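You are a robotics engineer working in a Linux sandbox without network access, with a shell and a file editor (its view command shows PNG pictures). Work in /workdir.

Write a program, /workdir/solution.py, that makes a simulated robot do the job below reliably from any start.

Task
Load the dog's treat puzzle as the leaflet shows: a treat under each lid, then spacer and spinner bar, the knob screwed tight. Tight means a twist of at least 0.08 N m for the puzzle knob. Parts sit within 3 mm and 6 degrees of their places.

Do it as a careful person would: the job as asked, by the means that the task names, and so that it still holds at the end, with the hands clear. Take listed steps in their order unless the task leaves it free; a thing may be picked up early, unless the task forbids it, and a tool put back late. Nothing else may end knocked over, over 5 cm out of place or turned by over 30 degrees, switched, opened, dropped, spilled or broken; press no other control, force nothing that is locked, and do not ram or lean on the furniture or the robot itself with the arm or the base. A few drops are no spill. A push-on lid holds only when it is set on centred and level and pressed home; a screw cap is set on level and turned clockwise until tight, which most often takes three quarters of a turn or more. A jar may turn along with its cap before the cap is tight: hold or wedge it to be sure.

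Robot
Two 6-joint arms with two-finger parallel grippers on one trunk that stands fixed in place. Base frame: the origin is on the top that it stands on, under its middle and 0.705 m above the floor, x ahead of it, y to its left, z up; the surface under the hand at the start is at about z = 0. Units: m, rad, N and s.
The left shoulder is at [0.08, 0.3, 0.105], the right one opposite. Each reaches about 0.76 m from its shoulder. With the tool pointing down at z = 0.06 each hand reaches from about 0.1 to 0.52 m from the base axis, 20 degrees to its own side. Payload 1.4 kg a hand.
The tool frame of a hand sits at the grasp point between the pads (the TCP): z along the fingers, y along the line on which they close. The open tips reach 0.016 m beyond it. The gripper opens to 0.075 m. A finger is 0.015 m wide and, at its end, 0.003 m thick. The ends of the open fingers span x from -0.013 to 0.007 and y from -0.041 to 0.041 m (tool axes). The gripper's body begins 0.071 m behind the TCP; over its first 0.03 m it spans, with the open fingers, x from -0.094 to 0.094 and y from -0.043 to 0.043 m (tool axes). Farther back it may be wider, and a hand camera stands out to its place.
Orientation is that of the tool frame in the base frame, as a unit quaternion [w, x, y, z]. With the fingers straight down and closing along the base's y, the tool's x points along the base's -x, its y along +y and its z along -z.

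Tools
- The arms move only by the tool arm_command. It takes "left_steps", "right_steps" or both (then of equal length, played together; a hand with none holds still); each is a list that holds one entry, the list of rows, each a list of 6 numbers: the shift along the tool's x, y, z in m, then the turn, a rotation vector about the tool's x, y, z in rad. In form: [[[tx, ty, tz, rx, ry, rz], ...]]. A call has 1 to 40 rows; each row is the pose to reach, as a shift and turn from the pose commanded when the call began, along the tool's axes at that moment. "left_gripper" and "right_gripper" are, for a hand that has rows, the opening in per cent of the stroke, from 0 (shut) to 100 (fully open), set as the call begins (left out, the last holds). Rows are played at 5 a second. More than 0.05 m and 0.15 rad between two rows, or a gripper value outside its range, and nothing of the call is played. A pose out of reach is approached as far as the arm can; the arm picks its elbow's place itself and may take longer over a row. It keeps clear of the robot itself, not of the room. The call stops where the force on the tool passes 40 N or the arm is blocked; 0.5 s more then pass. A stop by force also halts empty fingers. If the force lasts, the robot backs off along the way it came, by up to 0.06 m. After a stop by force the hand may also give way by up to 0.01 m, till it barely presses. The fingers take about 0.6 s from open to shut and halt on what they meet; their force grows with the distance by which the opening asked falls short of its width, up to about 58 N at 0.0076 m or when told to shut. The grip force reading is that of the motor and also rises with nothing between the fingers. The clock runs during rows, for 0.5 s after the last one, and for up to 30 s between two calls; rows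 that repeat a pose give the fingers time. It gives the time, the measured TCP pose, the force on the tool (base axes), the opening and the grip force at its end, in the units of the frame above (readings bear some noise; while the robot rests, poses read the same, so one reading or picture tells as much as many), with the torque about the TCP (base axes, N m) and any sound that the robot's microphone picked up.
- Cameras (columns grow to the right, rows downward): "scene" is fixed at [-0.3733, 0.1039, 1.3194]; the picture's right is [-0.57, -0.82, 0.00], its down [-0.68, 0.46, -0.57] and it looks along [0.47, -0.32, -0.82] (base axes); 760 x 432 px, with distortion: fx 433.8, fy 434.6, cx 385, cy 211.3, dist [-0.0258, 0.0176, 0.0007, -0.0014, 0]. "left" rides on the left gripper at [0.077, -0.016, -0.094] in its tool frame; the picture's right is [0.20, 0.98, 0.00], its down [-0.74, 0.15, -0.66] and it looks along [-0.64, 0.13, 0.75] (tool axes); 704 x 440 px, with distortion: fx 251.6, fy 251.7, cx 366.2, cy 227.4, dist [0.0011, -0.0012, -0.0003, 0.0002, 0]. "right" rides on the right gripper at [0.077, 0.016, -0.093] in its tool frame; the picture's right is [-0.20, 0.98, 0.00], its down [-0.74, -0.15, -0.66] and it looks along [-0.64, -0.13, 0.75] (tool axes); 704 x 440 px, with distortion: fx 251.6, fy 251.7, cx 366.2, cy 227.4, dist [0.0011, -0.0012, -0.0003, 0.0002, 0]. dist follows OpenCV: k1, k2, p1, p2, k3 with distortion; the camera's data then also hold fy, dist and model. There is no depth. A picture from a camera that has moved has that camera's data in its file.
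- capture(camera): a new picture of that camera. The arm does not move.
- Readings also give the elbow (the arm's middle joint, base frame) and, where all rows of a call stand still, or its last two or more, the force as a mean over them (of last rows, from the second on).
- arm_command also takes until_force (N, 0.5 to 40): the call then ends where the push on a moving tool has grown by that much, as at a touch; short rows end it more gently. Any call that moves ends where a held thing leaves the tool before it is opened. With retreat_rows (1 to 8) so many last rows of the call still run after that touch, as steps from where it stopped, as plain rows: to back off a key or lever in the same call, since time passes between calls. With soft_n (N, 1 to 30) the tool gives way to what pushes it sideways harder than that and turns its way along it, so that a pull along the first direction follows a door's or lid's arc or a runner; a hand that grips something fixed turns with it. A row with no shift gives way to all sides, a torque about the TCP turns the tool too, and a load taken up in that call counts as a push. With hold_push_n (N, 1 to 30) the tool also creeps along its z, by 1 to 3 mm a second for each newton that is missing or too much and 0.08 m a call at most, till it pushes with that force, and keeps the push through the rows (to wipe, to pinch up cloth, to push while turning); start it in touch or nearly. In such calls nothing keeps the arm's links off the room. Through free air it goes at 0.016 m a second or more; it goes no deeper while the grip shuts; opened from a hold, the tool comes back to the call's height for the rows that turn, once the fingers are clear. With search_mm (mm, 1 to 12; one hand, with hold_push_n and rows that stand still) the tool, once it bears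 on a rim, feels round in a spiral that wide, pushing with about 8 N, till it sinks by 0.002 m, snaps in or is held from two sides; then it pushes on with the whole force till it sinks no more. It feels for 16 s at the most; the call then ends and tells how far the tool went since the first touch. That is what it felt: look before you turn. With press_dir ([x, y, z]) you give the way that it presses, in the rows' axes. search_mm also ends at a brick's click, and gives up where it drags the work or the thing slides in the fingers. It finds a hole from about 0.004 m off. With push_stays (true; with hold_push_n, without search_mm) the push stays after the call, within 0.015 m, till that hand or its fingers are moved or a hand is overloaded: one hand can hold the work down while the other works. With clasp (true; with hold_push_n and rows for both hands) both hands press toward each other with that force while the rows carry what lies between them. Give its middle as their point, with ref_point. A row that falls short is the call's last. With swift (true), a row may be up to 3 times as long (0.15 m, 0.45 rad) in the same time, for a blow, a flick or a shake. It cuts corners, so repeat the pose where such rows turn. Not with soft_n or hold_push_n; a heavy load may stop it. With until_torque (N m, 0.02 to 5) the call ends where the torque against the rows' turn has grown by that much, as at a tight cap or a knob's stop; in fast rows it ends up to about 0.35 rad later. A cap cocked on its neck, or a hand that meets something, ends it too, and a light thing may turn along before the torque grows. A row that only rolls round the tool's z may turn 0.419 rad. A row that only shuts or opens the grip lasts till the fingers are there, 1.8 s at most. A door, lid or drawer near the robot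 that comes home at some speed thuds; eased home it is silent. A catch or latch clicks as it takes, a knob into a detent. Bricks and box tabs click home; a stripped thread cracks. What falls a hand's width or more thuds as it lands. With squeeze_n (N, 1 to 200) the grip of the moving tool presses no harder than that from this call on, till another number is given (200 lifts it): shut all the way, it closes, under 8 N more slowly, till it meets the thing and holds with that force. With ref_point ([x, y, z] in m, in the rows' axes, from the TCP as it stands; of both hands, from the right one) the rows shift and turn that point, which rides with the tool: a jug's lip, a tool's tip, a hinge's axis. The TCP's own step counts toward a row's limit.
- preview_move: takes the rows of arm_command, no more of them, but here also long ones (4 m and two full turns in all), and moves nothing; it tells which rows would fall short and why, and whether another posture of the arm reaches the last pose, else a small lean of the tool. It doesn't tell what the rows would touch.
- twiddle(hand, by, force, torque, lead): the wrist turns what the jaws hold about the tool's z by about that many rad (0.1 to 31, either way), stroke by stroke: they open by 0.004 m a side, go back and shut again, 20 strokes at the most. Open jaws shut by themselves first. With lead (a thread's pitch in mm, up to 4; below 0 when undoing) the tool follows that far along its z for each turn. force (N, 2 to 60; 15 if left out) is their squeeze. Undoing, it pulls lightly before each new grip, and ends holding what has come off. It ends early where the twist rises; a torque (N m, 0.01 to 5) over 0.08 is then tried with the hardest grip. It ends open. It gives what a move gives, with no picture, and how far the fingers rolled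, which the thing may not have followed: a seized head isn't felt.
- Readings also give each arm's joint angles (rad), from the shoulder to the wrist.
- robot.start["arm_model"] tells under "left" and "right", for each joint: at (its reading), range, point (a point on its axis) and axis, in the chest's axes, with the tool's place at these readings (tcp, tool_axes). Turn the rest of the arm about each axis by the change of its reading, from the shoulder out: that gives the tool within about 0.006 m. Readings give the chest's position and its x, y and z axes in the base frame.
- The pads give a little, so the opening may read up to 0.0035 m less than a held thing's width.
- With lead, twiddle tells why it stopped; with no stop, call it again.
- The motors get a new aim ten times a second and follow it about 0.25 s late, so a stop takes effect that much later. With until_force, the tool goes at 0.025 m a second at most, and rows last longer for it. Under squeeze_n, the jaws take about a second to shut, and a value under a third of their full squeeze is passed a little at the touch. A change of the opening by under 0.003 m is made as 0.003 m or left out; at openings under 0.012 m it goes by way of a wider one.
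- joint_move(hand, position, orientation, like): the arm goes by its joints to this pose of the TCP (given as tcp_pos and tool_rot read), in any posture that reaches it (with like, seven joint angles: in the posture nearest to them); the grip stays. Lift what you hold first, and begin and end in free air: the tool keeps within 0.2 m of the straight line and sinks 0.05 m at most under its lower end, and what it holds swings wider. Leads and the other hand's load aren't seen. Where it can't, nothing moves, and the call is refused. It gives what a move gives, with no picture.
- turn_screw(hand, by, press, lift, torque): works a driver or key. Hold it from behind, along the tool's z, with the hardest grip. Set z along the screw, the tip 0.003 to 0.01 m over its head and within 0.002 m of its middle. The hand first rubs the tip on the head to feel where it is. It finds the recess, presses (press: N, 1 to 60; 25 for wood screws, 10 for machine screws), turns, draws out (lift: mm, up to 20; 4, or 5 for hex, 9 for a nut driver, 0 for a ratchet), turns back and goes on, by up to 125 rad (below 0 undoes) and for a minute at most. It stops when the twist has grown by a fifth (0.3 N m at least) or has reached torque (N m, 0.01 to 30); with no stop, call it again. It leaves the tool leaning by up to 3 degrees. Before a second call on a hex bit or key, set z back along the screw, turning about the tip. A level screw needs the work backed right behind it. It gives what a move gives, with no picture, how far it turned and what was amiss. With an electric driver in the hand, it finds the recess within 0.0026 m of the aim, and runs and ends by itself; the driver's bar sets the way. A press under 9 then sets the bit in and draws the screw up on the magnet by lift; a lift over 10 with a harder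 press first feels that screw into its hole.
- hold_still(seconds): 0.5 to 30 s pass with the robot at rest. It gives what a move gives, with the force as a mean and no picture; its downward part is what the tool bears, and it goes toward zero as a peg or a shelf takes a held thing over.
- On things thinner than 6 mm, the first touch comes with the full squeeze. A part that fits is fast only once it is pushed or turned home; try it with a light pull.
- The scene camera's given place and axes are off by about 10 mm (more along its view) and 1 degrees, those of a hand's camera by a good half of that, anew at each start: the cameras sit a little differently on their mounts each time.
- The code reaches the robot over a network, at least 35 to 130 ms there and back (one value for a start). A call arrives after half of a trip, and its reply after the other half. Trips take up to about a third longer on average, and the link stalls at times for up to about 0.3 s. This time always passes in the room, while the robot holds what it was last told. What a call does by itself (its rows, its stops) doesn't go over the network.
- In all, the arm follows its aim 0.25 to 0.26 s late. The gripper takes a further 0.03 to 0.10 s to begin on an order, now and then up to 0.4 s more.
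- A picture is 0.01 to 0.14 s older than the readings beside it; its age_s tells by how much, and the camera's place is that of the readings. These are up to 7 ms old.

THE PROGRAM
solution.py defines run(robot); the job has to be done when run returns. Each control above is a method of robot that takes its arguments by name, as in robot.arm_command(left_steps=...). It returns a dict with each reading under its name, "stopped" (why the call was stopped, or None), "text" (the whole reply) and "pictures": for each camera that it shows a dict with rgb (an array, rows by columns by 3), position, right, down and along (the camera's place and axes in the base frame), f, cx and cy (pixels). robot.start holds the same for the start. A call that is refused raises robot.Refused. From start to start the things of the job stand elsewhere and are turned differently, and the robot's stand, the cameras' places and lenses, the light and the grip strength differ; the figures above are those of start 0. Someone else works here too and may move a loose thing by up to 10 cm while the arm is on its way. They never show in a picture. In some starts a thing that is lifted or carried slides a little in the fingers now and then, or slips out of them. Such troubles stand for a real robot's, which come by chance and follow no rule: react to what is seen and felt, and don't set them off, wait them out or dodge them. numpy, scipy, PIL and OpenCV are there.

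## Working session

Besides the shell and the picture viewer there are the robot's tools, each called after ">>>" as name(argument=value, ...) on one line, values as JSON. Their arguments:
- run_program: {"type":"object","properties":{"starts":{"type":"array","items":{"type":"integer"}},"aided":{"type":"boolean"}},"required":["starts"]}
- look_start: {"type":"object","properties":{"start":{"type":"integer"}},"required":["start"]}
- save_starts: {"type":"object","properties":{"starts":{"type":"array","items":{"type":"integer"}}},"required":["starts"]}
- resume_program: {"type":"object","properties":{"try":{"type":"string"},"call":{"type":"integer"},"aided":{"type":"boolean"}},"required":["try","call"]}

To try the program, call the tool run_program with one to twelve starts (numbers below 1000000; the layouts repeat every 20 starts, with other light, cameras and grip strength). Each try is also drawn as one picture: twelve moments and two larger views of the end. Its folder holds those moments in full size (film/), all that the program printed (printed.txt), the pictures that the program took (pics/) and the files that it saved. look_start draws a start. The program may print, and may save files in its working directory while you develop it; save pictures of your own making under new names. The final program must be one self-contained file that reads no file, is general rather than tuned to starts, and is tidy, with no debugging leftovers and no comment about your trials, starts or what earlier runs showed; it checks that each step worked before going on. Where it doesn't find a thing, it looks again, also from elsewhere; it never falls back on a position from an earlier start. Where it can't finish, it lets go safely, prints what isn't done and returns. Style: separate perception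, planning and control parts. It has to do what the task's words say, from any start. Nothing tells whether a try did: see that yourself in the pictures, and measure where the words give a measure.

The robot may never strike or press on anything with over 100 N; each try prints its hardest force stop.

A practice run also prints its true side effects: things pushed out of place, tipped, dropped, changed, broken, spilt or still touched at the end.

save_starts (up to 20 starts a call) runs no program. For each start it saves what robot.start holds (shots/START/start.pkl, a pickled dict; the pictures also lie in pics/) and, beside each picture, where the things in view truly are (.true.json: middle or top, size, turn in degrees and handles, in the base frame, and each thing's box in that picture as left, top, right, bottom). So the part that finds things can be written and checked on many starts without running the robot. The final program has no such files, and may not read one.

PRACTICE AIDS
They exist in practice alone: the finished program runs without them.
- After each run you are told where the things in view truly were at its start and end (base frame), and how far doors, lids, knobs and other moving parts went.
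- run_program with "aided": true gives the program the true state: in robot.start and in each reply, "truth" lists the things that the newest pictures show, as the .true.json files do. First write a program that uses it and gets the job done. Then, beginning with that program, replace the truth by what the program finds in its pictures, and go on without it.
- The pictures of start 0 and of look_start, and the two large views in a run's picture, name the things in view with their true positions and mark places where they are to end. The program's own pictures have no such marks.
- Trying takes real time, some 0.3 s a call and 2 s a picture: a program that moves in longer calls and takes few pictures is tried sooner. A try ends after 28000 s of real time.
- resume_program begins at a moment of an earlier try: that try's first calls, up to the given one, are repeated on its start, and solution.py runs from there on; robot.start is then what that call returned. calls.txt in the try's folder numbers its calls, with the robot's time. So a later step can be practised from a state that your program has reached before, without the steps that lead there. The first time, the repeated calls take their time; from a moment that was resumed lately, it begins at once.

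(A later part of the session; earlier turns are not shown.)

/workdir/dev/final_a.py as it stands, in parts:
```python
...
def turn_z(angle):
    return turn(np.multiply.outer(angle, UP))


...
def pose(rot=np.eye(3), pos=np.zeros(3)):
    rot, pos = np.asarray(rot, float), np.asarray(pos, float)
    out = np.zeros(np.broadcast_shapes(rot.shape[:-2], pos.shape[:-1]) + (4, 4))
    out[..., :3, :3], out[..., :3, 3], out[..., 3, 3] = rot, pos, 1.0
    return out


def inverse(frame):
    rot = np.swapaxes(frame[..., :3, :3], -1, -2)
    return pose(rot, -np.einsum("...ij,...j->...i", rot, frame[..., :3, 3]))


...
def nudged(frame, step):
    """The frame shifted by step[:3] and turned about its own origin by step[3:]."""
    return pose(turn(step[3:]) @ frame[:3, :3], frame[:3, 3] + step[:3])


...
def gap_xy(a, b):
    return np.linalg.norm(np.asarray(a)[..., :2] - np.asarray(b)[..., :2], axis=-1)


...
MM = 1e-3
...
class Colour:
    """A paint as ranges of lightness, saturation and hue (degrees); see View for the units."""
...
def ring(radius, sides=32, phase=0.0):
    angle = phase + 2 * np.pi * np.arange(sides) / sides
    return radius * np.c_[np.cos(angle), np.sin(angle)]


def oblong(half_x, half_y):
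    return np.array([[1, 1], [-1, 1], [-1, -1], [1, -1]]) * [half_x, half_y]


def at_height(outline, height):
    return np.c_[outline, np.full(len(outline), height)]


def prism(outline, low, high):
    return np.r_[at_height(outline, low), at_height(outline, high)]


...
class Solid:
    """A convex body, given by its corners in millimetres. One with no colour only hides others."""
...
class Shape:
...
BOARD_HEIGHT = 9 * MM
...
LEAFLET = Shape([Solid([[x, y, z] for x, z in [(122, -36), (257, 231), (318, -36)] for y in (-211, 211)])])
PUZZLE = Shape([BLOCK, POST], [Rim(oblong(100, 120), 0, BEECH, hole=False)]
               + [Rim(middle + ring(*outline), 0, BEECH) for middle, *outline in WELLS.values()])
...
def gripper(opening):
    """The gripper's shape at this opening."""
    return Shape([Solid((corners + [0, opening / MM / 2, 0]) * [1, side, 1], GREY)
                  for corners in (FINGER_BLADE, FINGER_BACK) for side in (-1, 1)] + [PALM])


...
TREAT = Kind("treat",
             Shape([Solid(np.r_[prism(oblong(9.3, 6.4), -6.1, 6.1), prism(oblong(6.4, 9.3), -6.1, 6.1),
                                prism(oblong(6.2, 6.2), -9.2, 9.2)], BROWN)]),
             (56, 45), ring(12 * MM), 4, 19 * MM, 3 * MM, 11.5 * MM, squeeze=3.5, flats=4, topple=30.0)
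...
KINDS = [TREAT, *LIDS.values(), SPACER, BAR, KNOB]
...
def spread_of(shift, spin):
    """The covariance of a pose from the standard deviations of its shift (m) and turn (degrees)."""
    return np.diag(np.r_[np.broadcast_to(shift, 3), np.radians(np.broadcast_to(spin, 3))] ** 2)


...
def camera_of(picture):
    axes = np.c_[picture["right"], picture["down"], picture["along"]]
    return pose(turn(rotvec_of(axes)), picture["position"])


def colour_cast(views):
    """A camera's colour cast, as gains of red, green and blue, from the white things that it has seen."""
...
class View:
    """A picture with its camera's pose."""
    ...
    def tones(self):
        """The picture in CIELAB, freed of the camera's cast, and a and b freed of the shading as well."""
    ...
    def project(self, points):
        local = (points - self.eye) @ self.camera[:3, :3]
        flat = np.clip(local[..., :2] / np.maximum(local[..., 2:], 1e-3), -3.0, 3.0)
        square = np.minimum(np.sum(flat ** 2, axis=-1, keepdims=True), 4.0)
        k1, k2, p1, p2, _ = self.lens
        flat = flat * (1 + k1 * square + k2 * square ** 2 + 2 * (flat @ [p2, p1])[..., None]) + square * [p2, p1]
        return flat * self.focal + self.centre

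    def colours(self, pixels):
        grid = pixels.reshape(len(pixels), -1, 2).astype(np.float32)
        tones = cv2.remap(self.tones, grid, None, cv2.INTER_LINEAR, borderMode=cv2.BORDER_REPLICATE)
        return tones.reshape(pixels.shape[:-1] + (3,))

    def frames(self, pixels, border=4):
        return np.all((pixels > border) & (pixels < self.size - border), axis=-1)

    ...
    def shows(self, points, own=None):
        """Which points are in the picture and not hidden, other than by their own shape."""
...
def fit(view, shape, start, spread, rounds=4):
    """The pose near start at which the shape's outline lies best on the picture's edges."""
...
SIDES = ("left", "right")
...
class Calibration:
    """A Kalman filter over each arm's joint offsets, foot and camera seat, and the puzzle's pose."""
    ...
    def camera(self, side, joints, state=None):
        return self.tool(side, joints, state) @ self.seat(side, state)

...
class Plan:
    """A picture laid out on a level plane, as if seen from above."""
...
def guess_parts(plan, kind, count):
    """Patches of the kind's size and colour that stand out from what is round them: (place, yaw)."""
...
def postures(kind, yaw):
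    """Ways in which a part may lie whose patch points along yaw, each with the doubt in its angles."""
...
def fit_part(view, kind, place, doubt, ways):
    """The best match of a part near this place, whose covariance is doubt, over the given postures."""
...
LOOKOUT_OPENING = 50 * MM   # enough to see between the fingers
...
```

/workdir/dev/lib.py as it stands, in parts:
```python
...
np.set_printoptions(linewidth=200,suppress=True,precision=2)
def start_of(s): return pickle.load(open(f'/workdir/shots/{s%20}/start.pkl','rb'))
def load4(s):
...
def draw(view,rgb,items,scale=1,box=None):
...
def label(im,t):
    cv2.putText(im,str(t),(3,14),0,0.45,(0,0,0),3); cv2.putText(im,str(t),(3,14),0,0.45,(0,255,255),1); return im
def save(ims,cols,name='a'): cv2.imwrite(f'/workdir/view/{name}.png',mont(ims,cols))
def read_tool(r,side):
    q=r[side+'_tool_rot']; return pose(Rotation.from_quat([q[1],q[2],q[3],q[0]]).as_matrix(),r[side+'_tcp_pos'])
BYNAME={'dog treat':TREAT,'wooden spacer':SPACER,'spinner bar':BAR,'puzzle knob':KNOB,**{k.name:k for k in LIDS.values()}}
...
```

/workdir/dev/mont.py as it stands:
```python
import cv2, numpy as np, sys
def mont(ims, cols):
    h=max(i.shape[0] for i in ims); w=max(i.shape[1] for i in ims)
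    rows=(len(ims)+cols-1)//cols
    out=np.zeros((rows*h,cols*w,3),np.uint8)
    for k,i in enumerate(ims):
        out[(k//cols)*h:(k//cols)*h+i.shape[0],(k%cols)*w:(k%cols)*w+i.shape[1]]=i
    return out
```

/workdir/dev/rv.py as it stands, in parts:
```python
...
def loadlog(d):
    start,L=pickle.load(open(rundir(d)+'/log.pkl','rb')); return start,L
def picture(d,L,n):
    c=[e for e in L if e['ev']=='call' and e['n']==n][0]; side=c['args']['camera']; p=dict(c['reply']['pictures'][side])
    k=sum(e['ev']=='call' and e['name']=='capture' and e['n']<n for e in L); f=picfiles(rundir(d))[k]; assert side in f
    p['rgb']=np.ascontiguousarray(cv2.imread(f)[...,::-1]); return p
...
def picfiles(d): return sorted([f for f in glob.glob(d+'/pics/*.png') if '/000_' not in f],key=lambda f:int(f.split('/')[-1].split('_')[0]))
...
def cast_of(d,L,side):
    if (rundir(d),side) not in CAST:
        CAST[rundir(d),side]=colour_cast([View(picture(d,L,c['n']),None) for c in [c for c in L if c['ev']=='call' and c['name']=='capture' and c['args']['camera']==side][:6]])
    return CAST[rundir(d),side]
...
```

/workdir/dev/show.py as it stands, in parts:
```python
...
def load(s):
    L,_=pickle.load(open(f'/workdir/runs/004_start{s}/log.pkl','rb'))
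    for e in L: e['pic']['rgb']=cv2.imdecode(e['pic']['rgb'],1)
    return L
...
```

```bash
cd /workdir/dev && cat > t88.py <<'E'
from lib import *
d='/workdir/runs/015_start88/pics/'
def pic(f):
    j=json.load(open(f)); j['rgb']=np.ascontiguousarray(cv2.imread(f[:-4]+'png')[...,::-1]); return j
fs=sorted(glob.glob(d+'*_right.json'))
cast=colour_cast([View(pic(f),None) for f in fs[1:7]]); print(cast)
p=np.array([0.17,-0.545,0.009]); ims=[]
for f in fs[1:]:
    j=pic(f); v=View(j,camera_of(j),cast)
    px=v.project(p[None])[0]
    if not v.frames(px,25) or np.linalg.norm(p-v.eye)>0.31: continue
    plan=Plan(v,BOARD_HEIGHT/2+13.5*MM,3*MM,allowed=lambda q:gap_xy(q,p)<0.3)
    G=guess_parts(plan,TREAT,30)
    k=[i for i,(pl,y) in enumerate(G) if gap_xy(pl,p)<0.025]
    # best fit near
    best=None
    for dx in (-.012,0,.012):
      for dy in (-.012,0,.012):
        m=fit_part(v,TREAT,p+[dx,dy,0],np.diag([6*MM,6*MM,4*MM])**2,postures(TREAT,0))
        if best is None or m.support>best.support: best=m
    c=v.project(best.pose[None,:3,3])[0].astype(int); t=np.median(v.tones[c[1]-4:c[1]+5,c[0]-4:c[0]+5].reshape(-1,3),0)
    print(f[-14:-11],'d %.2f'%np.linalg.norm(p-v.eye),'rank',k[:2],'sup %.2f'%best.support,'L %.0f sat %.0f hue %.0f'%(t[0],np.hypot(*t[1:]),np.degrees(np.arctan2(t[2],t[1]))),(best.pose[:3,3]-p)*1e3)
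    ims.append(label(draw(v,v.rgb,[(TREAT.shape,best.pose)],3,(c[0]-30,c[1]-30,60,60)),f[-14:-11]+' %.2f'%best.support))
save(ims,7)
E
python t88.py
```

```text
[0.95 1.   1.  ]
020 d 0.30 rank [4] sup 0.51 L 62 sat 46 hue 51 [-6.69  7.72 -1.75]
104 d 0.17 rank [14] sup 0.31 L 66 sat 49 hue 51 [-6.87 -3.13 -2.2 ]
106 d 0.19 rank [13] sup 0.44 L 65 sat 46 hue 53 [-10.98   0.9   -6.18]
109 d 0.17 rank [7] sup 0.34 L 69 sat 47 hue 53 [-9.48 -0.09 -5.36]
113 d 0.20 rank [18, 22] sup 0.28 L 69 sat 46 hue 54 [-8.26  0.57 -0.13]
117 d 0.29 rank [1] sup 0.47 L 72 sat 39 hue 53 [ 14.4  -13.38  -3.4 ]
119 d 0.28 rank [7, 15] sup 0.40 L 68 sat 46 hue 52 [-8.49 -5.36 -2.44]
122 d 0.21 rank [6] sup 0.35 L 60 sat 49 hue 50 [-3.54 -3.49 -1.97]
124 d 0.28 rank [5] sup 0.43 L 53 sat 50 hue 50 [-7.08 -2.07 -2.61]
126 d 0.25 rank [3] sup 0.61 L 53 sat 51 hue 50 [-14.73  -2.6   -1.01]
129 d 0.21 rank [9] sup 0.41 L 62 sat 50 hue 51 [-8.02  3.27 -4.4 ]
138 d 0.18 rank [16, 19] sup 0.31 L 63 sat 50 hue 50 [-2.81 -4.1  -6.07]
143 d 0.20 rank [11, 24] sup 0.32 L 52 sat 65 hue 55 [11.67  9.92  0.6 ]
146 d 0.28 rank [6, 20] sup 0.59 L 60 sat 47 hue 49 [-8.52 -8.03 -1.52]
149 d 0.17 rank [13, 14] sup 0.34 L 61 sat 48 hue 51 [ 7.75 -3.53 -0.11]
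151 d 0.28 rank [0] sup 0.46 L 53 sat 51 hue 48 [-8.57  0.78 -2.38]
153 d 0.27 rank [9] sup 0.42 L 53 sat 51 hue 49 [-15.52  -2.71   0.89]
158 d 0.21 rank [3] sup 0.52 L 52 sat 49 hue 47 [-4.91 -9.11 -2.48]
160 d 0.18 rank [5] sup 0.24 L 67 sat 47 hue 53 [-7.07  5.85  0.35]
165 d 0.20 rank [5] sup 0.28 L 68 sat 46 hue 53 [-7.4   4.62 -0.92]
168 d 0.16 rank [3] sup 0.40 L 55 sat 52 hue 49 [-7.66 -9.63 -8.86]
170 d 0.28 rank [0] sup 0.73 L 58 sat 48 hue 48 [ -6.9  -14.87  -1.46]
173 d 0.18 rank [13] sup 0.28 L 56 sat 51 hue 49 [-9.08 -2.94 -4.51]
177 d 0.21 rank [10, 13] sup 0.29 L 56 sat 47 hue 52 [14.48 -5.26 -1.63]
180 d 0.28 rank [] sup 0.47 L 41 sat 54 hue 47 [-7.66  1.64 -4.37]
183 d 0.28 rank [4, 14] sup 0.42 L 59 sat 50 hue 50 [-8.21 -2.26 -1.12]
186 d 0.25 rank [8, 23] sup 0.57 L 57 sat 51 hue 50 [-17.55  -7.36  -2.28]
191 d 0.30 rank [18] sup 0.54 L 65 sat 46 hue 53 [ -5.81 -24.42   3.04]
228 d 0.21 rank [3] sup 0.51 L 50 sat 52 hue 50 [-2.8  -3.05 -0.68]
```

>>> save_starts(starts=[500,501,502,503,504,505,506,507,508,509,510,511,512,513,514,515,516,517,518,519])

```text
shots/500: start.pkl, pics/000_scene.true.json, pics/000_right.true.json, pics/000_left.true.json
shots/501: start.pkl, pics/000_scene.true.json, pics/000_right.true.json, pics/000_left.true.json
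shots/502: start.pkl, pics/000_scene.true.json, pics/000_right.true.json, pics/000_left.true.json
shots/503: start.pkl, pics/000_scene.true.json, pics/000_right.true.json, pics/000_left.true.json
shots/504: start.pkl, pics/000_scene.true.json, pics/000_right.true.json, pics/000_left.true.json
shots/505: start.pkl, pics/000_scene.true.json, pics/000_right.true.json, pics/000_left.true.json
shots/506: start.pkl, pics/000_scene.true.json, pics/000_right.true.json, pics/000_left.true.json
shots/507: start.pkl, pics/000_scene.true.json, pics/000_right.true.json, pics/000_left.true.json
shots/508: start.pkl, pics/000_scene.true.json, pics/000_right.true.json, pics/000_left.true.json
shots/509: start.pkl, pics/000_scene.true.json, pics/000_right.true.json, pics/000_left.true.json
shots/510: start.pkl, pics/000_scene.true.json, pics/000_right.true.json, pics/000_left.true.json
shots/511: start.pkl, pics/000_scene.true.json, pics/000_right.true.json, pics/000_left.true.json
shots/512: start.pkl, pics/000_scene.true.json, pics/000_right.true.json, pics/000_left.true.json
shots/513: start.pkl, pics/000_scene.true.json, pics/000_right.true.json, pics/000_left.true.json
shots/514: start.pkl, pics/000_scene.true.json, pics/000_right.true.json, pics/000_left.true.json
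shots/515: start.pkl, pics/000_scene.true.json, pics/000_right.true.json, pics/000_left.true.json
shots/516: start.pkl, pics/000_scene.true.json, pics/000_right.true.json, pics/000_left.true.json
shots/517: start.pkl, pics/000_scene.true.json, pics/000_right.true.json, pics/000_left.true.json
shots/518: start.pkl, pics/000_scene.true.json, pics/000_right.true.json, pics/000_left.true.json
shots/519: start.pkl, pics/000_scene.true.json, pics/000_right.true.json, pics/000_left.true.json
```

>>> save_starts(starts=[520,521,522,523,524,525,526,527,528,529,530,531,532,533,534,535,536,537,538,539])

```text
shots/520: start.pkl, pics/000_scene.true.json, pics/000_right.true.json, pics/000_left.true.json
shots/521: start.pkl, pics/000_scene.true.json, pics/000_right.true.json, pics/000_left.true.json
shots/522: start.pkl, pics/000_scene.true.json, pics/000_right.true.json, pics/000_left.true.json
shots/523: start.pkl, pics/000_scene.true.json, pics/000_right.true.json, pics/000_left.true.json
shots/524: start.pkl, pics/000_scene.true.json, pics/000_right.true.json, pics/000_left.true.json
shots/525: start.pkl, pics/000_scene.true.json, pics/000_right.true.json, pics/000_left.true.json
shots/526: start.pkl, pics/000_scene.true.json, pics/000_right.true.json, pics/000_left.true.json
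shots/527: start.pkl, pics/000_scene.true.json, pics/000_right.true.json, pics/000_left.true.json
shots/528: start.pkl, pics/000_scene.true.json, pics/000_right.true.json, pics/000_left.true.json
shots/529: start.pkl, pics/000_scene.true.json, pics/000_right.true.json, pics/000_left.true.json
shots/530: start.pkl, pics/000_scene.true.json, pics/000_right.true.json, pics/000_left.true.json
shots/531: start.pkl, pics/000_scene.true.json, pics/000_right.true.json, pics/000_left.true.json
shots/532: start.pkl, pics/000_scene.true.json, pics/000_right.true.json, pics/000_left.true.json
shots/533: start.pkl, pics/000_scene.true.json, pics/000_right.true.json, pics/000_left.true.json
shots/534: start.pkl, pics/000_scene.true.json, pics/000_right.true.json, pics/000_left.true.json
shots/535: start.pkl, pics/000_scene.true.json, pics/000_right.true.json, pics/000_left.true.json
shots/536: start.pkl, pics/000_scene.true.json, pics/000_right.true.json, pics/000_left.true.json
shots/537: start.pkl, pics/000_scene.true.json, pics/000_right.true.json, pics/000_left.true.json
shots/538: start.pkl, pics/000_scene.true.json, pics/000_right.true.json, pics/000_left.true.json
shots/539: start.pkl, pics/000_scene.true.json, pics/000_right.true.json, pics/000_left.true.json
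```

>>> save_starts(starts=[540,541,542,543,544,545,546,547,548,549,550,551,552,553,554,555,556,557,558,559])

```text
shots/540: start.pkl, pics/000_scene.true.json, pics/000_right.true.json, pics/000_left.true.json
shots/541: start.pkl, pics/000_scene.true.json, pics/000_right.true.json, pics/000_left.true.json
shots/542: start.pkl, pics/000_scene.true.json, pics/000_right.true.json, pics/000_left.true.json
shots/543: start.pkl, pics/000_scene.true.json, pics/000_right.true.json, pics/000_left.true.json
shots/544: start.pkl, pics/000_scene.true.json, pics/000_right.true.json, pics/000_left.true.json
shots/545: start.pkl, pics/000_scene.true.json, pics/000_right.true.json, pics/000_left.true.json
shots/546: start.pkl, pics/000_scene.true.json, pics/000_right.true.json, pics/000_left.true.json
shots/547: start.pkl, pics/000_scene.true.json, pics/000_right.true.json, pics/000_left.true.json
shots/548: start.pkl, pics/000_scene.true.json, pics/000_right.true.json, pics/000_left.true.json
shots/549: start.pkl, pics/000_scene.true.json, pics/000_right.true.json, pics/000_left.true.json
shots/550: start.pkl, pics/000_scene.true.json, pics/000_right.true.json, pics/000_left.true.json
shots/551: start.pkl, pics/000_scene.true.json, pics/000_right.true.json, pics/000_left.true.json
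shots/552: start.pkl, pics/000_scene.true.json, pics/000_right.true.json, pics/000_left.true.json
shots/553: start.pkl, pics/000_scene.true.json, pics/000_right.true.json, pics/000_left.true.json
shots/554: start.pkl, pics/000_scene.true.json, pics/000_right.true.json, pics/000_left.true.json
shots/555: start.pkl, pics/000_scene.true.json, pics/000_right.true.json, pics/000_left.true.json
shots/556: start.pkl, pics/000_scene.true.json, pics/000_right.true.json, pics/000_left.true.json
shots/557: start.pkl, pics/000_scene.true.json, pics/000_right.true.json, pics/000_left.true.json
shots/558: start.pkl, pics/000_scene.true.json, pics/000_right.true.json, pics/000_left.true.json
shots/559: start.pkl, pics/000_scene.true.json, pics/000_right.true.json, pics/000_left.true.json
```

>>> save_starts(starts=[560,561,562,563,564,565,566,567,568,569,570,571,572,573,574,575,576,577,578,579])

```text
shots/560: start.pkl, pics/000_scene.true.json, pics/000_right.true.json, pics/000_left.true.json
shots/561: start.pkl, pics/000_scene.true.json, pics/000_right.true.json, pics/000_left.true.json
shots/562: start.pkl, pics/000_scene.true.json, pics/000_right.true.json, pics/000_left.true.json
shots/563: start.pkl, pics/000_scene.true.json, pics/000_right.true.json, pics/000_left.true.json
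shots/564: start.pkl, pics/000_scene.true.json, pics/000_right.true.json, pics/000_left.true.json
shots/565: start.pkl, pics/000_scene.true.json, pics/000_right.true.json, pics/000_left.true.json
shots/566: start.pkl, pics/000_scene.true.json, pics/000_right.true.json, pics/000_left.true.json
shots/567: start.pkl, pics/000_scene.true.json, pics/000_right.true.json, pics/000_left.true.json
shots/568: start.pkl, pics/000_scene.true.json, pics/000_right.true.json, pics/000_left.true.json
shots/569: start.pkl, pics/000_scene.true.json, pics/000_right.true.json, pics/000_left.true.json
shots/570: start.pkl, pics/000_scene.true.json, pics/000_right.true.json, pics/000_left.true.json
shots/571: start.pkl, pics/000_scene.true.json, pics/000_right.true.json, pics/000_left.true.json
shots/572: start.pkl, pics/000_scene.true.json, pics/000_right.true.json, pics/000_left.true.json
shots/573: start.pkl, pics/000_scene.true.json, pics/000_right.true.json, pics/000_left.true.json
shots/574: start.pkl, pics/000_scene.true.json, pics/000_right.true.json, pics/000_left.true.json
shots/575: start.pkl, pics/000_scene.true.json, pics/000_right.true.json, pics/000_left.true.json
shots/576: start.pkl, pics/000_scene.true.json, pics/000_right.true.json, pics/000_left.true.json
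shots/577: start.pkl, pics/000_scene.true.json, pics/000_right.true.json, pics/000_left.true.json
shots/578: start.pkl, pics/000_scene.true.json, pics/000_right.true.json, pics/000_left.true.json
shots/579: start.pkl, pics/000_scene.true.json, pics/000_right.true.json, pics/000_left.true.json
```

>>> save_starts(starts=[580,581,582,583,584,585,586,587,588,589,590,591,592,593,594,595,596,597,598,599])

```text
shots/580: start.pkl, pics/000_scene.true.json, pics/000_right.true.json, pics/000_left.true.json
shots/581: start.pkl, pics/000_scene.true.json, pics/000_right.true.json, pics/000_left.true.json
shots/582: start.pkl, pics/000_scene.true.json, pics/000_right.true.json, pics/000_left.true.json
shots/583: start.pkl, pics/000_scene.true.json, pics/000_right.true.json, pics/000_left.true.json
shots/584: start.pkl, pics/000_scene.true.json, pics/000_right.true.json, pics/000_left.true.json
shots/585: start.pkl, pics/000_scene.true.json, pics/000_right.true.json, pics/000_left.true.json
shots/586: start.pkl, pics/000_scene.true.json, pics/000_right.true.json, pics/000_left.true.json
shots/587: start.pkl, pics/000_scene.true.json, pics/000_right.true.json, pics/000_left.true.json
shots/588: start.pkl, pics/000_scene.true.json, pics/000_right.true.json, pics/000_left.true.json
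shots/589: start.pkl, pics/000_scene.true.json, pics/000_right.true.json, pics/000_left.true.json
shots/590: start.pkl, pics/000_scene.true.json, pics/000_right.true.json, pics/000_left.true.json
shots/591: start.pkl, pics/000_scene.true.json, pics/000_right.true.json, pics/000_left.true.json
shots/592: start.pkl, pics/000_scene.true.json, pics/000_right.true.json, pics/000_left.true.json
shots/593: start.pkl, pics/000_scene.true.json, pics/000_right.true.json, pics/000_left.true.json
shots/594: start.pkl, pics/000_scene.true.json, pics/000_right.true.json, pics/000_left.true.json
shots/595: start.pkl, pics/000_scene.true.json, pics/000_right.true.json, pics/000_left.true.json
shots/596: start.pkl, pics/000_scene.true.json, pics/000_right.true.json, pics/000_left.true.json
shots/597: start.pkl, pics/000_scene.true.json, pics/000_right.true.json, pics/000_left.true.json
shots/598: start.pkl, pics/000_scene.true.json, pics/000_right.true.json, pics/000_left.true.json
shots/599: start.pkl, pics/000_scene.true.json, pics/000_right.true.json, pics/000_left.true.json
```

```bash
cd /workdir; python -c "
import json;j=json.load(open('shots/500/pics/000_right.true.json'));print(str(j)[:1200])"; cat dev/mont.py
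```

```text
{'time_s': 0.0, 'things': [{'name': 'round lid', 'centre': [0.397, 0.13, 0.027], 'size': [0.05, 0.05, 0.035], 'yaw': -90.0, 'tilt': 0, 'foot_top_z': [0.009, 0.044]}, {'name': 'square lid', 'centre': [0.317, 0.244, 0.027], 'size': [0.046, 0.046, 0.035], 'yaw': -150.0, 'tilt': 0, 'foot_top_z': [0.009, 0.044]}, {'name': 'triangular lid', 'centre': [0.179, 0.157, 0.02], 'size': [0.071, 0.062, 0.035], 'yaw': 121.0, 'tilt': 21, 'foot_top_z': [-0.013, 0.053]}, {'name': 'dog treat', 'centre': [0.334, -0.457, 0.018], 'size': [0.019, 0.019, 0.018], 'yaw': -71.0, 'tilt': 0, 'foot_top_z': [0.009, 0.027], 'box': [118, 85, 163, 120]}, {'name': 'hexagonal lid', 'centre': [0.559, 0.229, 0.023], 'size': [0.055, 0.048, 0.035], 'yaw': 75.0, 'tilt': 20, 'foot_top_z': [-0.003, 0.05]}, {'name': 'dog treat', 'centre': [0.371, -0.414, 0.018], 'size': [0.019, 0.019, 0.018], 'yaw': -144.0, 'tilt': 0, 'foot_top_z': [0.009, 0.027], 'box': [203, 125, 237, 157]}, {'name': 'wooden spacer', 'centre': [0.364, -0.329, 0.018], 'size': [0.024, 0.024, 0.036], 'yaw': 50.0, 'tilt': 0, 'foot_top_z': [0.0, 0.036], 'box': [296, 88, 336, 135]}, {'name': 'spinner bar', 'centre': [0.463, 0.309, 0.017], 'size': [0.17, 0.026, 0
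import cv2, numpy as np, sys
def mont(ims, cols):
    h=max(i.shape[0] for i in ims); w=max(i.shape[1] for i in ims)
    rows=(len(ims)+cols-1)//cols
    out=np.zeros((rows*h,cols*w,3),np.uint8)
    for k,i in enumerate(ims):
        out[(k//cols)*h:(k//cols)*h+i.shape[0],(k%cols)*w:(k%cols)*w+i.shape[1]]=i
    return out
```

```bash
cd /workdir/dev && cat > ds.py <<'E'
"""build the dataset of pictures with the true places of things"""
from rv import *
items=[]
for d in sorted(glob.glob('/workdir/shots/*')):
    st=pickle.load(open(d+'/start.pkl','rb'))
    for side in SIDES:
        p=st['pictures'][side]; v=View(p,camera_of(p)); cast=colour_cast([v])
        T=[t for t in json.load(open(f'{d}/pics/000_{side}.true.json'))['things']]
        B=[t for t in T if 'box' in t and t['name'] in BYNAME and 3<t['box'][0] and t['box'][2]<700 and t['box'][1]>3 and t['box'][3]<436]
        if not B: continue
        P=np.array([t['centre'] for t in B]); c=np.array([[(t['box'][0]+t['box'][2])/2,(t['box'][1]+t['box'][3])/2] for t in B])
        from scipy.optimize import least_squares
        cam0=v.camera
        def res(x):
            v.camera=nudged(cam0,x); return np.r_[(v.project(P)-c).ravel()/2,x[:3]/0.006,x[3:]/0.06]
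        res(least_squares(res,np.zeros(6)).x)
        tool=read_tool(st,side); tool=v.camera@inverse(cam0)@tool
        items.append(dict(tag=d.split('/')[-1]+side[0],file=f'{d}/pics/000_{side}.png',pic={k:x for k,x in p.items() if k!='rgb'},cast=cast,camera=v.camera,tool=tool,opening=0.075,puzzle=None,truth=T,fitted=[],load=None,start=d.split('/')[-1]))
print(len(items))
for d in sorted(glob.glob('/workdir/runs/01[124]_start*')):
    start,L=loadlog(d)
    caps=[c for c in L if c['ev']=='call' and c['name']=='capture']; files=picfiles(d)
    looks={e['n']:e for e in L if e['ev']=='look'}
    for c,f in zip(caps,files):
        e=looks.get(c['n'])
        if e is None: continue
        side=e['side']
        items.append(dict(tag=d.split('/')[-1].replace('_start',':')[1:]+'#%d'%c['n'],file=f,pic=c['reply']['pictures'][side],cast=cast_of(d,L,side),camera=e['camera'],tool=e['tool'],opening=e['opening'],puzzle=e['puzzle'],truth=e['truth'],fitted=e['fitted'],load=e['load'],start=d.split('_start')[-1]))
print(len(items)); pickle.dump(items,open('ds.pkl','wb'))
E
time python ds.py
cat > dsl.py <<'E'
from lib import *
KN={k.name:k for k in KINDS}
ITEMS=pickle.load(open('/workdir/dev/ds.pkl','rb'))
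def view_of(it):
    v=View(dict(it['pic'],rgb=np.ascontiguousarray(cv2.imread(it['file'])[...,::-1])),it['camera'],it['cast']); v.tool=it['tool']
    v.screens=[(gripper(it['opening']),it['tool'])]
    if it['load']: v.screens.append((KN[it['load'][0]].shape,it['tool']@it['load'][1]))
    P=it['puzzle']
    if P is None:
        t=[t for t in it['truth'] if t['name']=='treat puzzle']
        if t: P=pose(turn_z(np.radians(t[0]['yaw']+90)),[*t[0]['centre'][:2],0.037])
    if P is not None: v.screens+=[(PUZZLE,P),(LEAFLET,P)]+[(KN[k].shape,P@T) for k,T in it['fitted']]
    v.puzzle=P
    return v
def loose(it,name):
    return [t for t in it['truth'] if t['name']==name and 'box' in t and t['centre'][2]<0.03 and np.linalg.norm(it['camera'][:3,3]-t['centre'])<0.33
            and t['box'][0]>8 and t['box'][1]>8 and t['box'][2]<696 and t['box'][3]<432 and np.linalg.norm(it['tool'][:3,3]-t['centre'])>0.012]
E
cat > tones.py <<'E'
from dsl import *
rows=[]
for it in ITEMS:
    T=loose(it,'dog treat')
    if not T: continue
    v=view_of(it)
    for t in T:
        p=np.array(t['centre'])
        if not v.shows(p+np.array([[0,0,0],[.008,0,0],[-.008,0,0],[0,.008,0],[0,-.008,0]])).all(): continue
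        b=np.array(t['box']); c=((b[:2]+b[2:])/2).round().astype(int); r=max(int((b[2]-b[0])*0.2),2); R=int((b[2]-b[0])*0.9)
        a=np.median(v.tones[c[1]-r:c[1]+r+1,c[0]-r:c[0]+r+1].reshape(-1,3),0)
        o=np.median(v.colours((c+ring(R,24))[None])[0],0)
        f=lambda t:[t[0],np.hypot(*t[1:]),np.degrees(np.arctan2(t[2],t[1]))]
        rows.append((it['tag'],it['start'],p[2],*f(a),*f(o)))
pickle.dump(rows,open('tones.pkl','wb'))
A=np.array([r[2:] for r in rows]); S=np.array([r[1] for r in rows])
for name,m in [('table',A[:,0]<0.0125),('board',A[:,0]>0.016)]:
    print(name,m.sum(),len(set(S[m])))
    print(np.percentile(A[m,1:],[0.5,2,10,50,90,98,99.5],axis=0))
E
time python tones.py
```

```text
273
4803
table 56 49
[[27.51 53.42 46.38 38.94 28.38 53.01]
 [29.63 53.62 46.59 41.7  28.88 53.38]
 [33.07 54.94 47.06 45.47 36.59 55.58]
 [43.67 57.65 48.54 57.79 52.06 59.76]
 [53.76 60.29 50.61 72.59 56.49 65.65]
 [57.99 61.49 51.71 78.06 58.07 69.85]
 [58.56 61.52 52.18 81.02 58.85 70.48]]
board 195 115
[[ 30.42  51.19  46.44  46.97   1.04  44.86]
 [ 33.02  51.88  46.69  54.83   3.16  57.71]
 [ 36.65  53.75  47.43  68.7    3.92  80.37]
 [ 43.44  57.12  48.92  79.13   4.92  85.62]
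 [ 51.48  59.19  50.3   90.08   6.28  91.2 ]
 [ 57.24  60.56  51.19  94.37   8.03  98.94]
 [ 58.37  61.23  51.57  98.37   8.75 104.9 ]]
real	0m13.582s
user	0m11.836s
sys	0m0.718s

real	0m6.811s
user	0m6.775s
sys	0m0.215s
```

```bash
cd /workdir/dev && python - <<'E'
from dsl import *
for i in (300,1000,3000,4000): print(ITEMS[i]['tag'], str(ITEMS[i]['truth'])[:500])
E
```

```text
11:40#105 [{'name': 'round lid', 'centre': [0.397, 0.13, 0.027], 'size': [0.05, 0.05, 0.035], 'yaw': -90.0, 'tilt': 0, 'foot_top_z': [0.009, 0.044]}, {'name': 'dog treat', 'centre': [0.364, -0.221, 0.016], 'size': [0.019, 0.019, 0.018], 'yaw': 91.0, 'tilt': 0, 'foot_top_z': [0.007, 0.025]}, {'name': 'square lid', 'centre': [0.317, 0.244, 0.027], 'size': [0.046, 0.046, 0.035], 'yaw': -150.0, 'tilt': 0, 'foot_top_z': [0.009, 0.044]}, {'name': 'dog treat', 'centre': [0.266, -0.222, 0.016], 'size': [0.019, 0.
11:45#283 [{'name': 'round lid', 'centre': [0.267, -0.198, 0.047], 'size': [0.05, 0.05, 0.035], 'yaw': -105.0, 'tilt': 0, 'foot_top_z': [0.029, 0.064]}, {'name': 'dog treat', 'centre': [0.265, -0.199, 0.016], 'size': [0.019, 0.019, 0.018], 'yaw': -180.0, 'tilt': 0, 'foot_top_z': [0.007, 0.025]}, {'name': 'square lid', 'centre': [0.267, -0.322, 0.047], 'size': [0.046, 0.046, 0.035], 'yaw': -180.0, 'tilt': 0, 'foot_top_z': [0.029, 0.064]}, {'name': 'triangular lid', 'centre': [0.372, -0.199, 0.047], 'size':
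12:56#124 [{'name': 'round lid', 'centre': [0.347, 0.13, 0.027], 'size': [0.05, 0.05, 0.035], 'yaw': -90.0, 'tilt': 0, 'foot_top_z': [0.009, 0.044]}, {'name': 'dog treat', 'centre': [0.217, -0.1, 0.017], 'size': [0.019, 0.019, 0.018], 'yaw': 89.0, 'tilt': 90, 'foot_top_z': [0.007, 0.026]}, {'name': 'square lid', 'centre': [0.237, 0.276, 0.027], 'size': [0.046, 0.046, 0.035], 'yaw': -94.0, 'tilt': 0, 'foot_top_z': [0.009, 0.044]}, {'name': 'dog treat', 'centre': [0.314, -0.221, 0.016], 'size': [0.019, 0.01
14:65#103 [{'name': 'round lid', 'centre': [0.399, 0.037, 0.027], 'size': [0.05, 0.05, 0.035], 'yaw': -90.0, 'tilt': 0, 'foot_top_z': [0.009, 0.044]}, {'name': 'dog treat', 'centre': [0.265, -0.321, 0.016], 'size': [0.019, 0.019, 0.018], 'yaw': 179.0, 'tilt': 0, 'foot_top_z': [0.007, 0.025]}, {'name': 'square lid', 'centre': [0.19, 0.157, 0.023], 'size': [0.046, 0.046, 0.035], 'yaw': -32.0, 'tilt': 13, 'foot_top_z': [-0.002, 0.047]}, {'name': 'dog treat', 'centre': [0.357, -0.199, 0.016], 'size': [0.019, 
```

```bash
cd /workdir/dev && cat > ds2.py <<'E'
"""locate the treats that lie on the bare table in each picture"""
from dsl import *
from collections import defaultdict
WIDE=Shape([Solid(np.r_[prism(oblong(9.3, 6.4), -6.1, 6.1), prism(oblong(6.4, 9.3), -6.1, 6.1),prism(oblong(6.2, 6.2), -9.2, 9.2)], Colour((8,75),(35,68),(38,55)))])
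d='/workdir/runs/015_start88/pics/'
fs=sorted(glob.glob(d+'*_right.json'))
def pic(f):
    j=json.load(open(f)); j['rgb']=np.ascontiguousarray(cv2.imread(f[:-4]+'png')[...,::-1]); return j
cast=colour_cast([View(pic(f),None) for f in fs[1:7]])
seat=Calibration(pickle.load(open('/workdir/shots/8/start.pkl','rb'))).seat('right')
extra=[]
for f in fs[1:]:
    j=json.load(open(f)); cam=camera_of(j)
    if int(f[-14:-11])>25 and int(f[-14:-11])<100: continue
    extra.append(dict(tag='15:88#'+f[-14:-11],file=f[:-4]+'png',pic=j,cast=cast,camera=cam,tool=cam@inverse(seat),opening=0.075 if int(f[-14:-11])<25 else LOOKOUT_OPENING,puzzle=None,fitted=[],load=None,start='88',
      truth=[dict(name='dog treat',centre=[0.17,-0.545,0.009],yaw=69,tilt=0),dict(name='treat puzzle',centre=[.317,-.16,.049],yaw=-90)]))
out=[]
for it in ITEMS+extra:
    T=[t for t in it['truth'] if t['name']=='dog treat' and t['centre'][2]<0.0125 and np.linalg.norm(it['camera'][:3,3]-t['centre'])<0.33 and np.linalg.norm(it['tool'][:3,3]-t['centre'])>0.008]
    if not T: continue
    v=view_of(it); found=[]
    for t in T:
        p=np.array(t['centre'])
        if not (v.shows(p+at_height(ring(0.016,6),0)).all() and v.frames(v.project(p[None]),25)[0]): continue
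        yaws=[np.radians(t['yaw'])] if t.get('tilt',0)<20 else np.radians([0,30,60])
        ms=[fit(v,WIDE,pose(turn_z(y),p+[dx,dy,0]),spread_of([5*MM,5*MM,2*MM],[4,4,5 if len(yaws)==1 else 12])) for y in yaws for dx,dy in [(0,0),*ring(0.009,4)]]
        m=max(ms,key=lambda m:m.support); found.append(dict(truth=p,pose=m.pose,sup=m.support))
    if found: out.append(dict(it,found=found))
pickle.dump(out,open('ds2.pkl','wb')); print(len(out),sum(len(i['found']) for i in out),len({i['start'] for i in out}))
E
time python ds2.py
cat > tones2.py <<'E'
from dsl import *
D=pickle.load(open('ds2.pkl','rb')); rows=[]; ims=[]
f=lambda t:[t[0],np.hypot(*t[1:]),np.degrees(np.arctan2(t[2],t[1]))]
for it in D:
    v=view_of(it)
    for t in it['found']:
        p=t['pose'][:3,3]; c=v.project(p[None])[0]; w=0.019*v.focal[0]/((p-v.eye)@v.camera[:3,2])
        a=np.median(v.colours((c+np.r_[ring(w*.15,6),ring(w*.3,12)])[None])[0],0); o=np.median(v.colours((c+ring(w*1.2,24))[None])[0],0)
        rows.append((t['sup'],*f(a),*f(o))); ims.append((t['sup'],label(draw(v,v.rgb,[(TREAT.shape,t['pose'])],120/(3*w),(c[0]-1.5*w,c[1]-1.5*w,3*w,3*w)),it['tag'][1:])))
A=np.array(rows); print(np.percentile(A,[0.5,2,10,50,90,98,99.5],axis=0))
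ims.sort(key=lambda x:x[0]); save([i for _,i in ims[:60]],10)
E
python tones2.py
```

```text
397 441 80
[[ 0.31 22.71 45.97 45.37 30.96  7.8  49.68]
 [ 0.34 25.13 48.16 46.11 36.38 13.94 52.01]
 [ 0.39 31.19 53.6  46.73 42.26 28.91 54.79]
 [ 0.51 40.2  58.11 48.08 53.38 52.99 58.27]
 [ 0.66 52.65 61.58 49.8  66.98 58.7  63.76]
 [ 0.75 63.09 63.78 51.72 75.   61.28 67.38]
 [ 0.76 68.2  65.12 53.13 81.38 63.01 74.56]]
real	1m9.905s
user	1m6.164s
sys	0m0.738s
```

View /workdir/view/a.png

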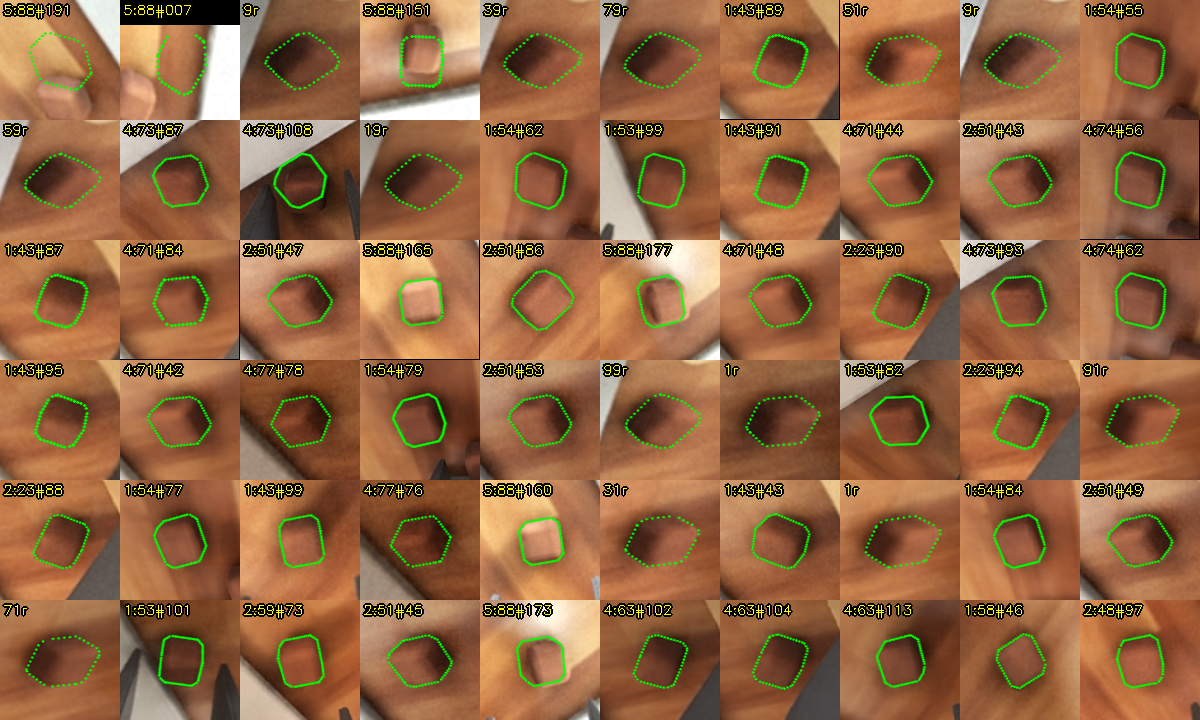

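```bash
cd /workdir/dev && cat > plot.py <<'E'
from dsl import *
D=pickle.load(open('ds2.pkl','rb')); A=[];B=[]
f=lambda t:np.c_[t[:,0],np.hypot(t[:,1],t[:,2]),np.degrees(np.arctan2(t[:,2],t[:,1]))]
im=np.full((500,1200,3),255,np.uint8); pts=[]
for it in D:
    v=view_of(it)
    for t in it['found']:
        if t['sup']<0.3: continue
        p=t['pose'][:3,3]; c=v.project(p[None])[0]; w=0.019*v.focal[0]/((p-v.eye)@v.camera[:3,2])
        a=f(v.colours((c+np.r_[ring(w*.15,3),ring(w*.33,8)])[None])[0]); o=f(v.colours((c+np.r_[ring(w*1.2,8),ring(w*2,8)])[None])[0])
        pts+=[(0,x,(255,180,100)) for x in o]+[(1+(it['start']=='88'),x,(0,0,255) if it['start']=='88' else (0,90,0)) for x in a]
for _,x,col in sorted(pts,key=lambda p:p[0]):
    cv2.circle(im,(int(x[0]*6),int(500-(x[2]-30)*10)),1,col,-1); cv2.circle(im,(600+int(x[0]*6),int(500-(x[1]-25)*10)),1,col,-1)
for k in range(0,100,10):
    for o in (0,600): cv2.putText(im,str(k),(o+k*6,495),0,0.4,(0,0,0))
for k in range(35,80,5): cv2.putText(im,str(k),(0,500-(k-30)*10),0,0.4,(0,0,0)); cv2.putText(im,str(k-5),(600,500-(k-30)*10),0,0.4,(0,0,0))
cv2.imwrite('/workdir/view/a.png',im)
E
python plot.py
```

```text
(no output)
```

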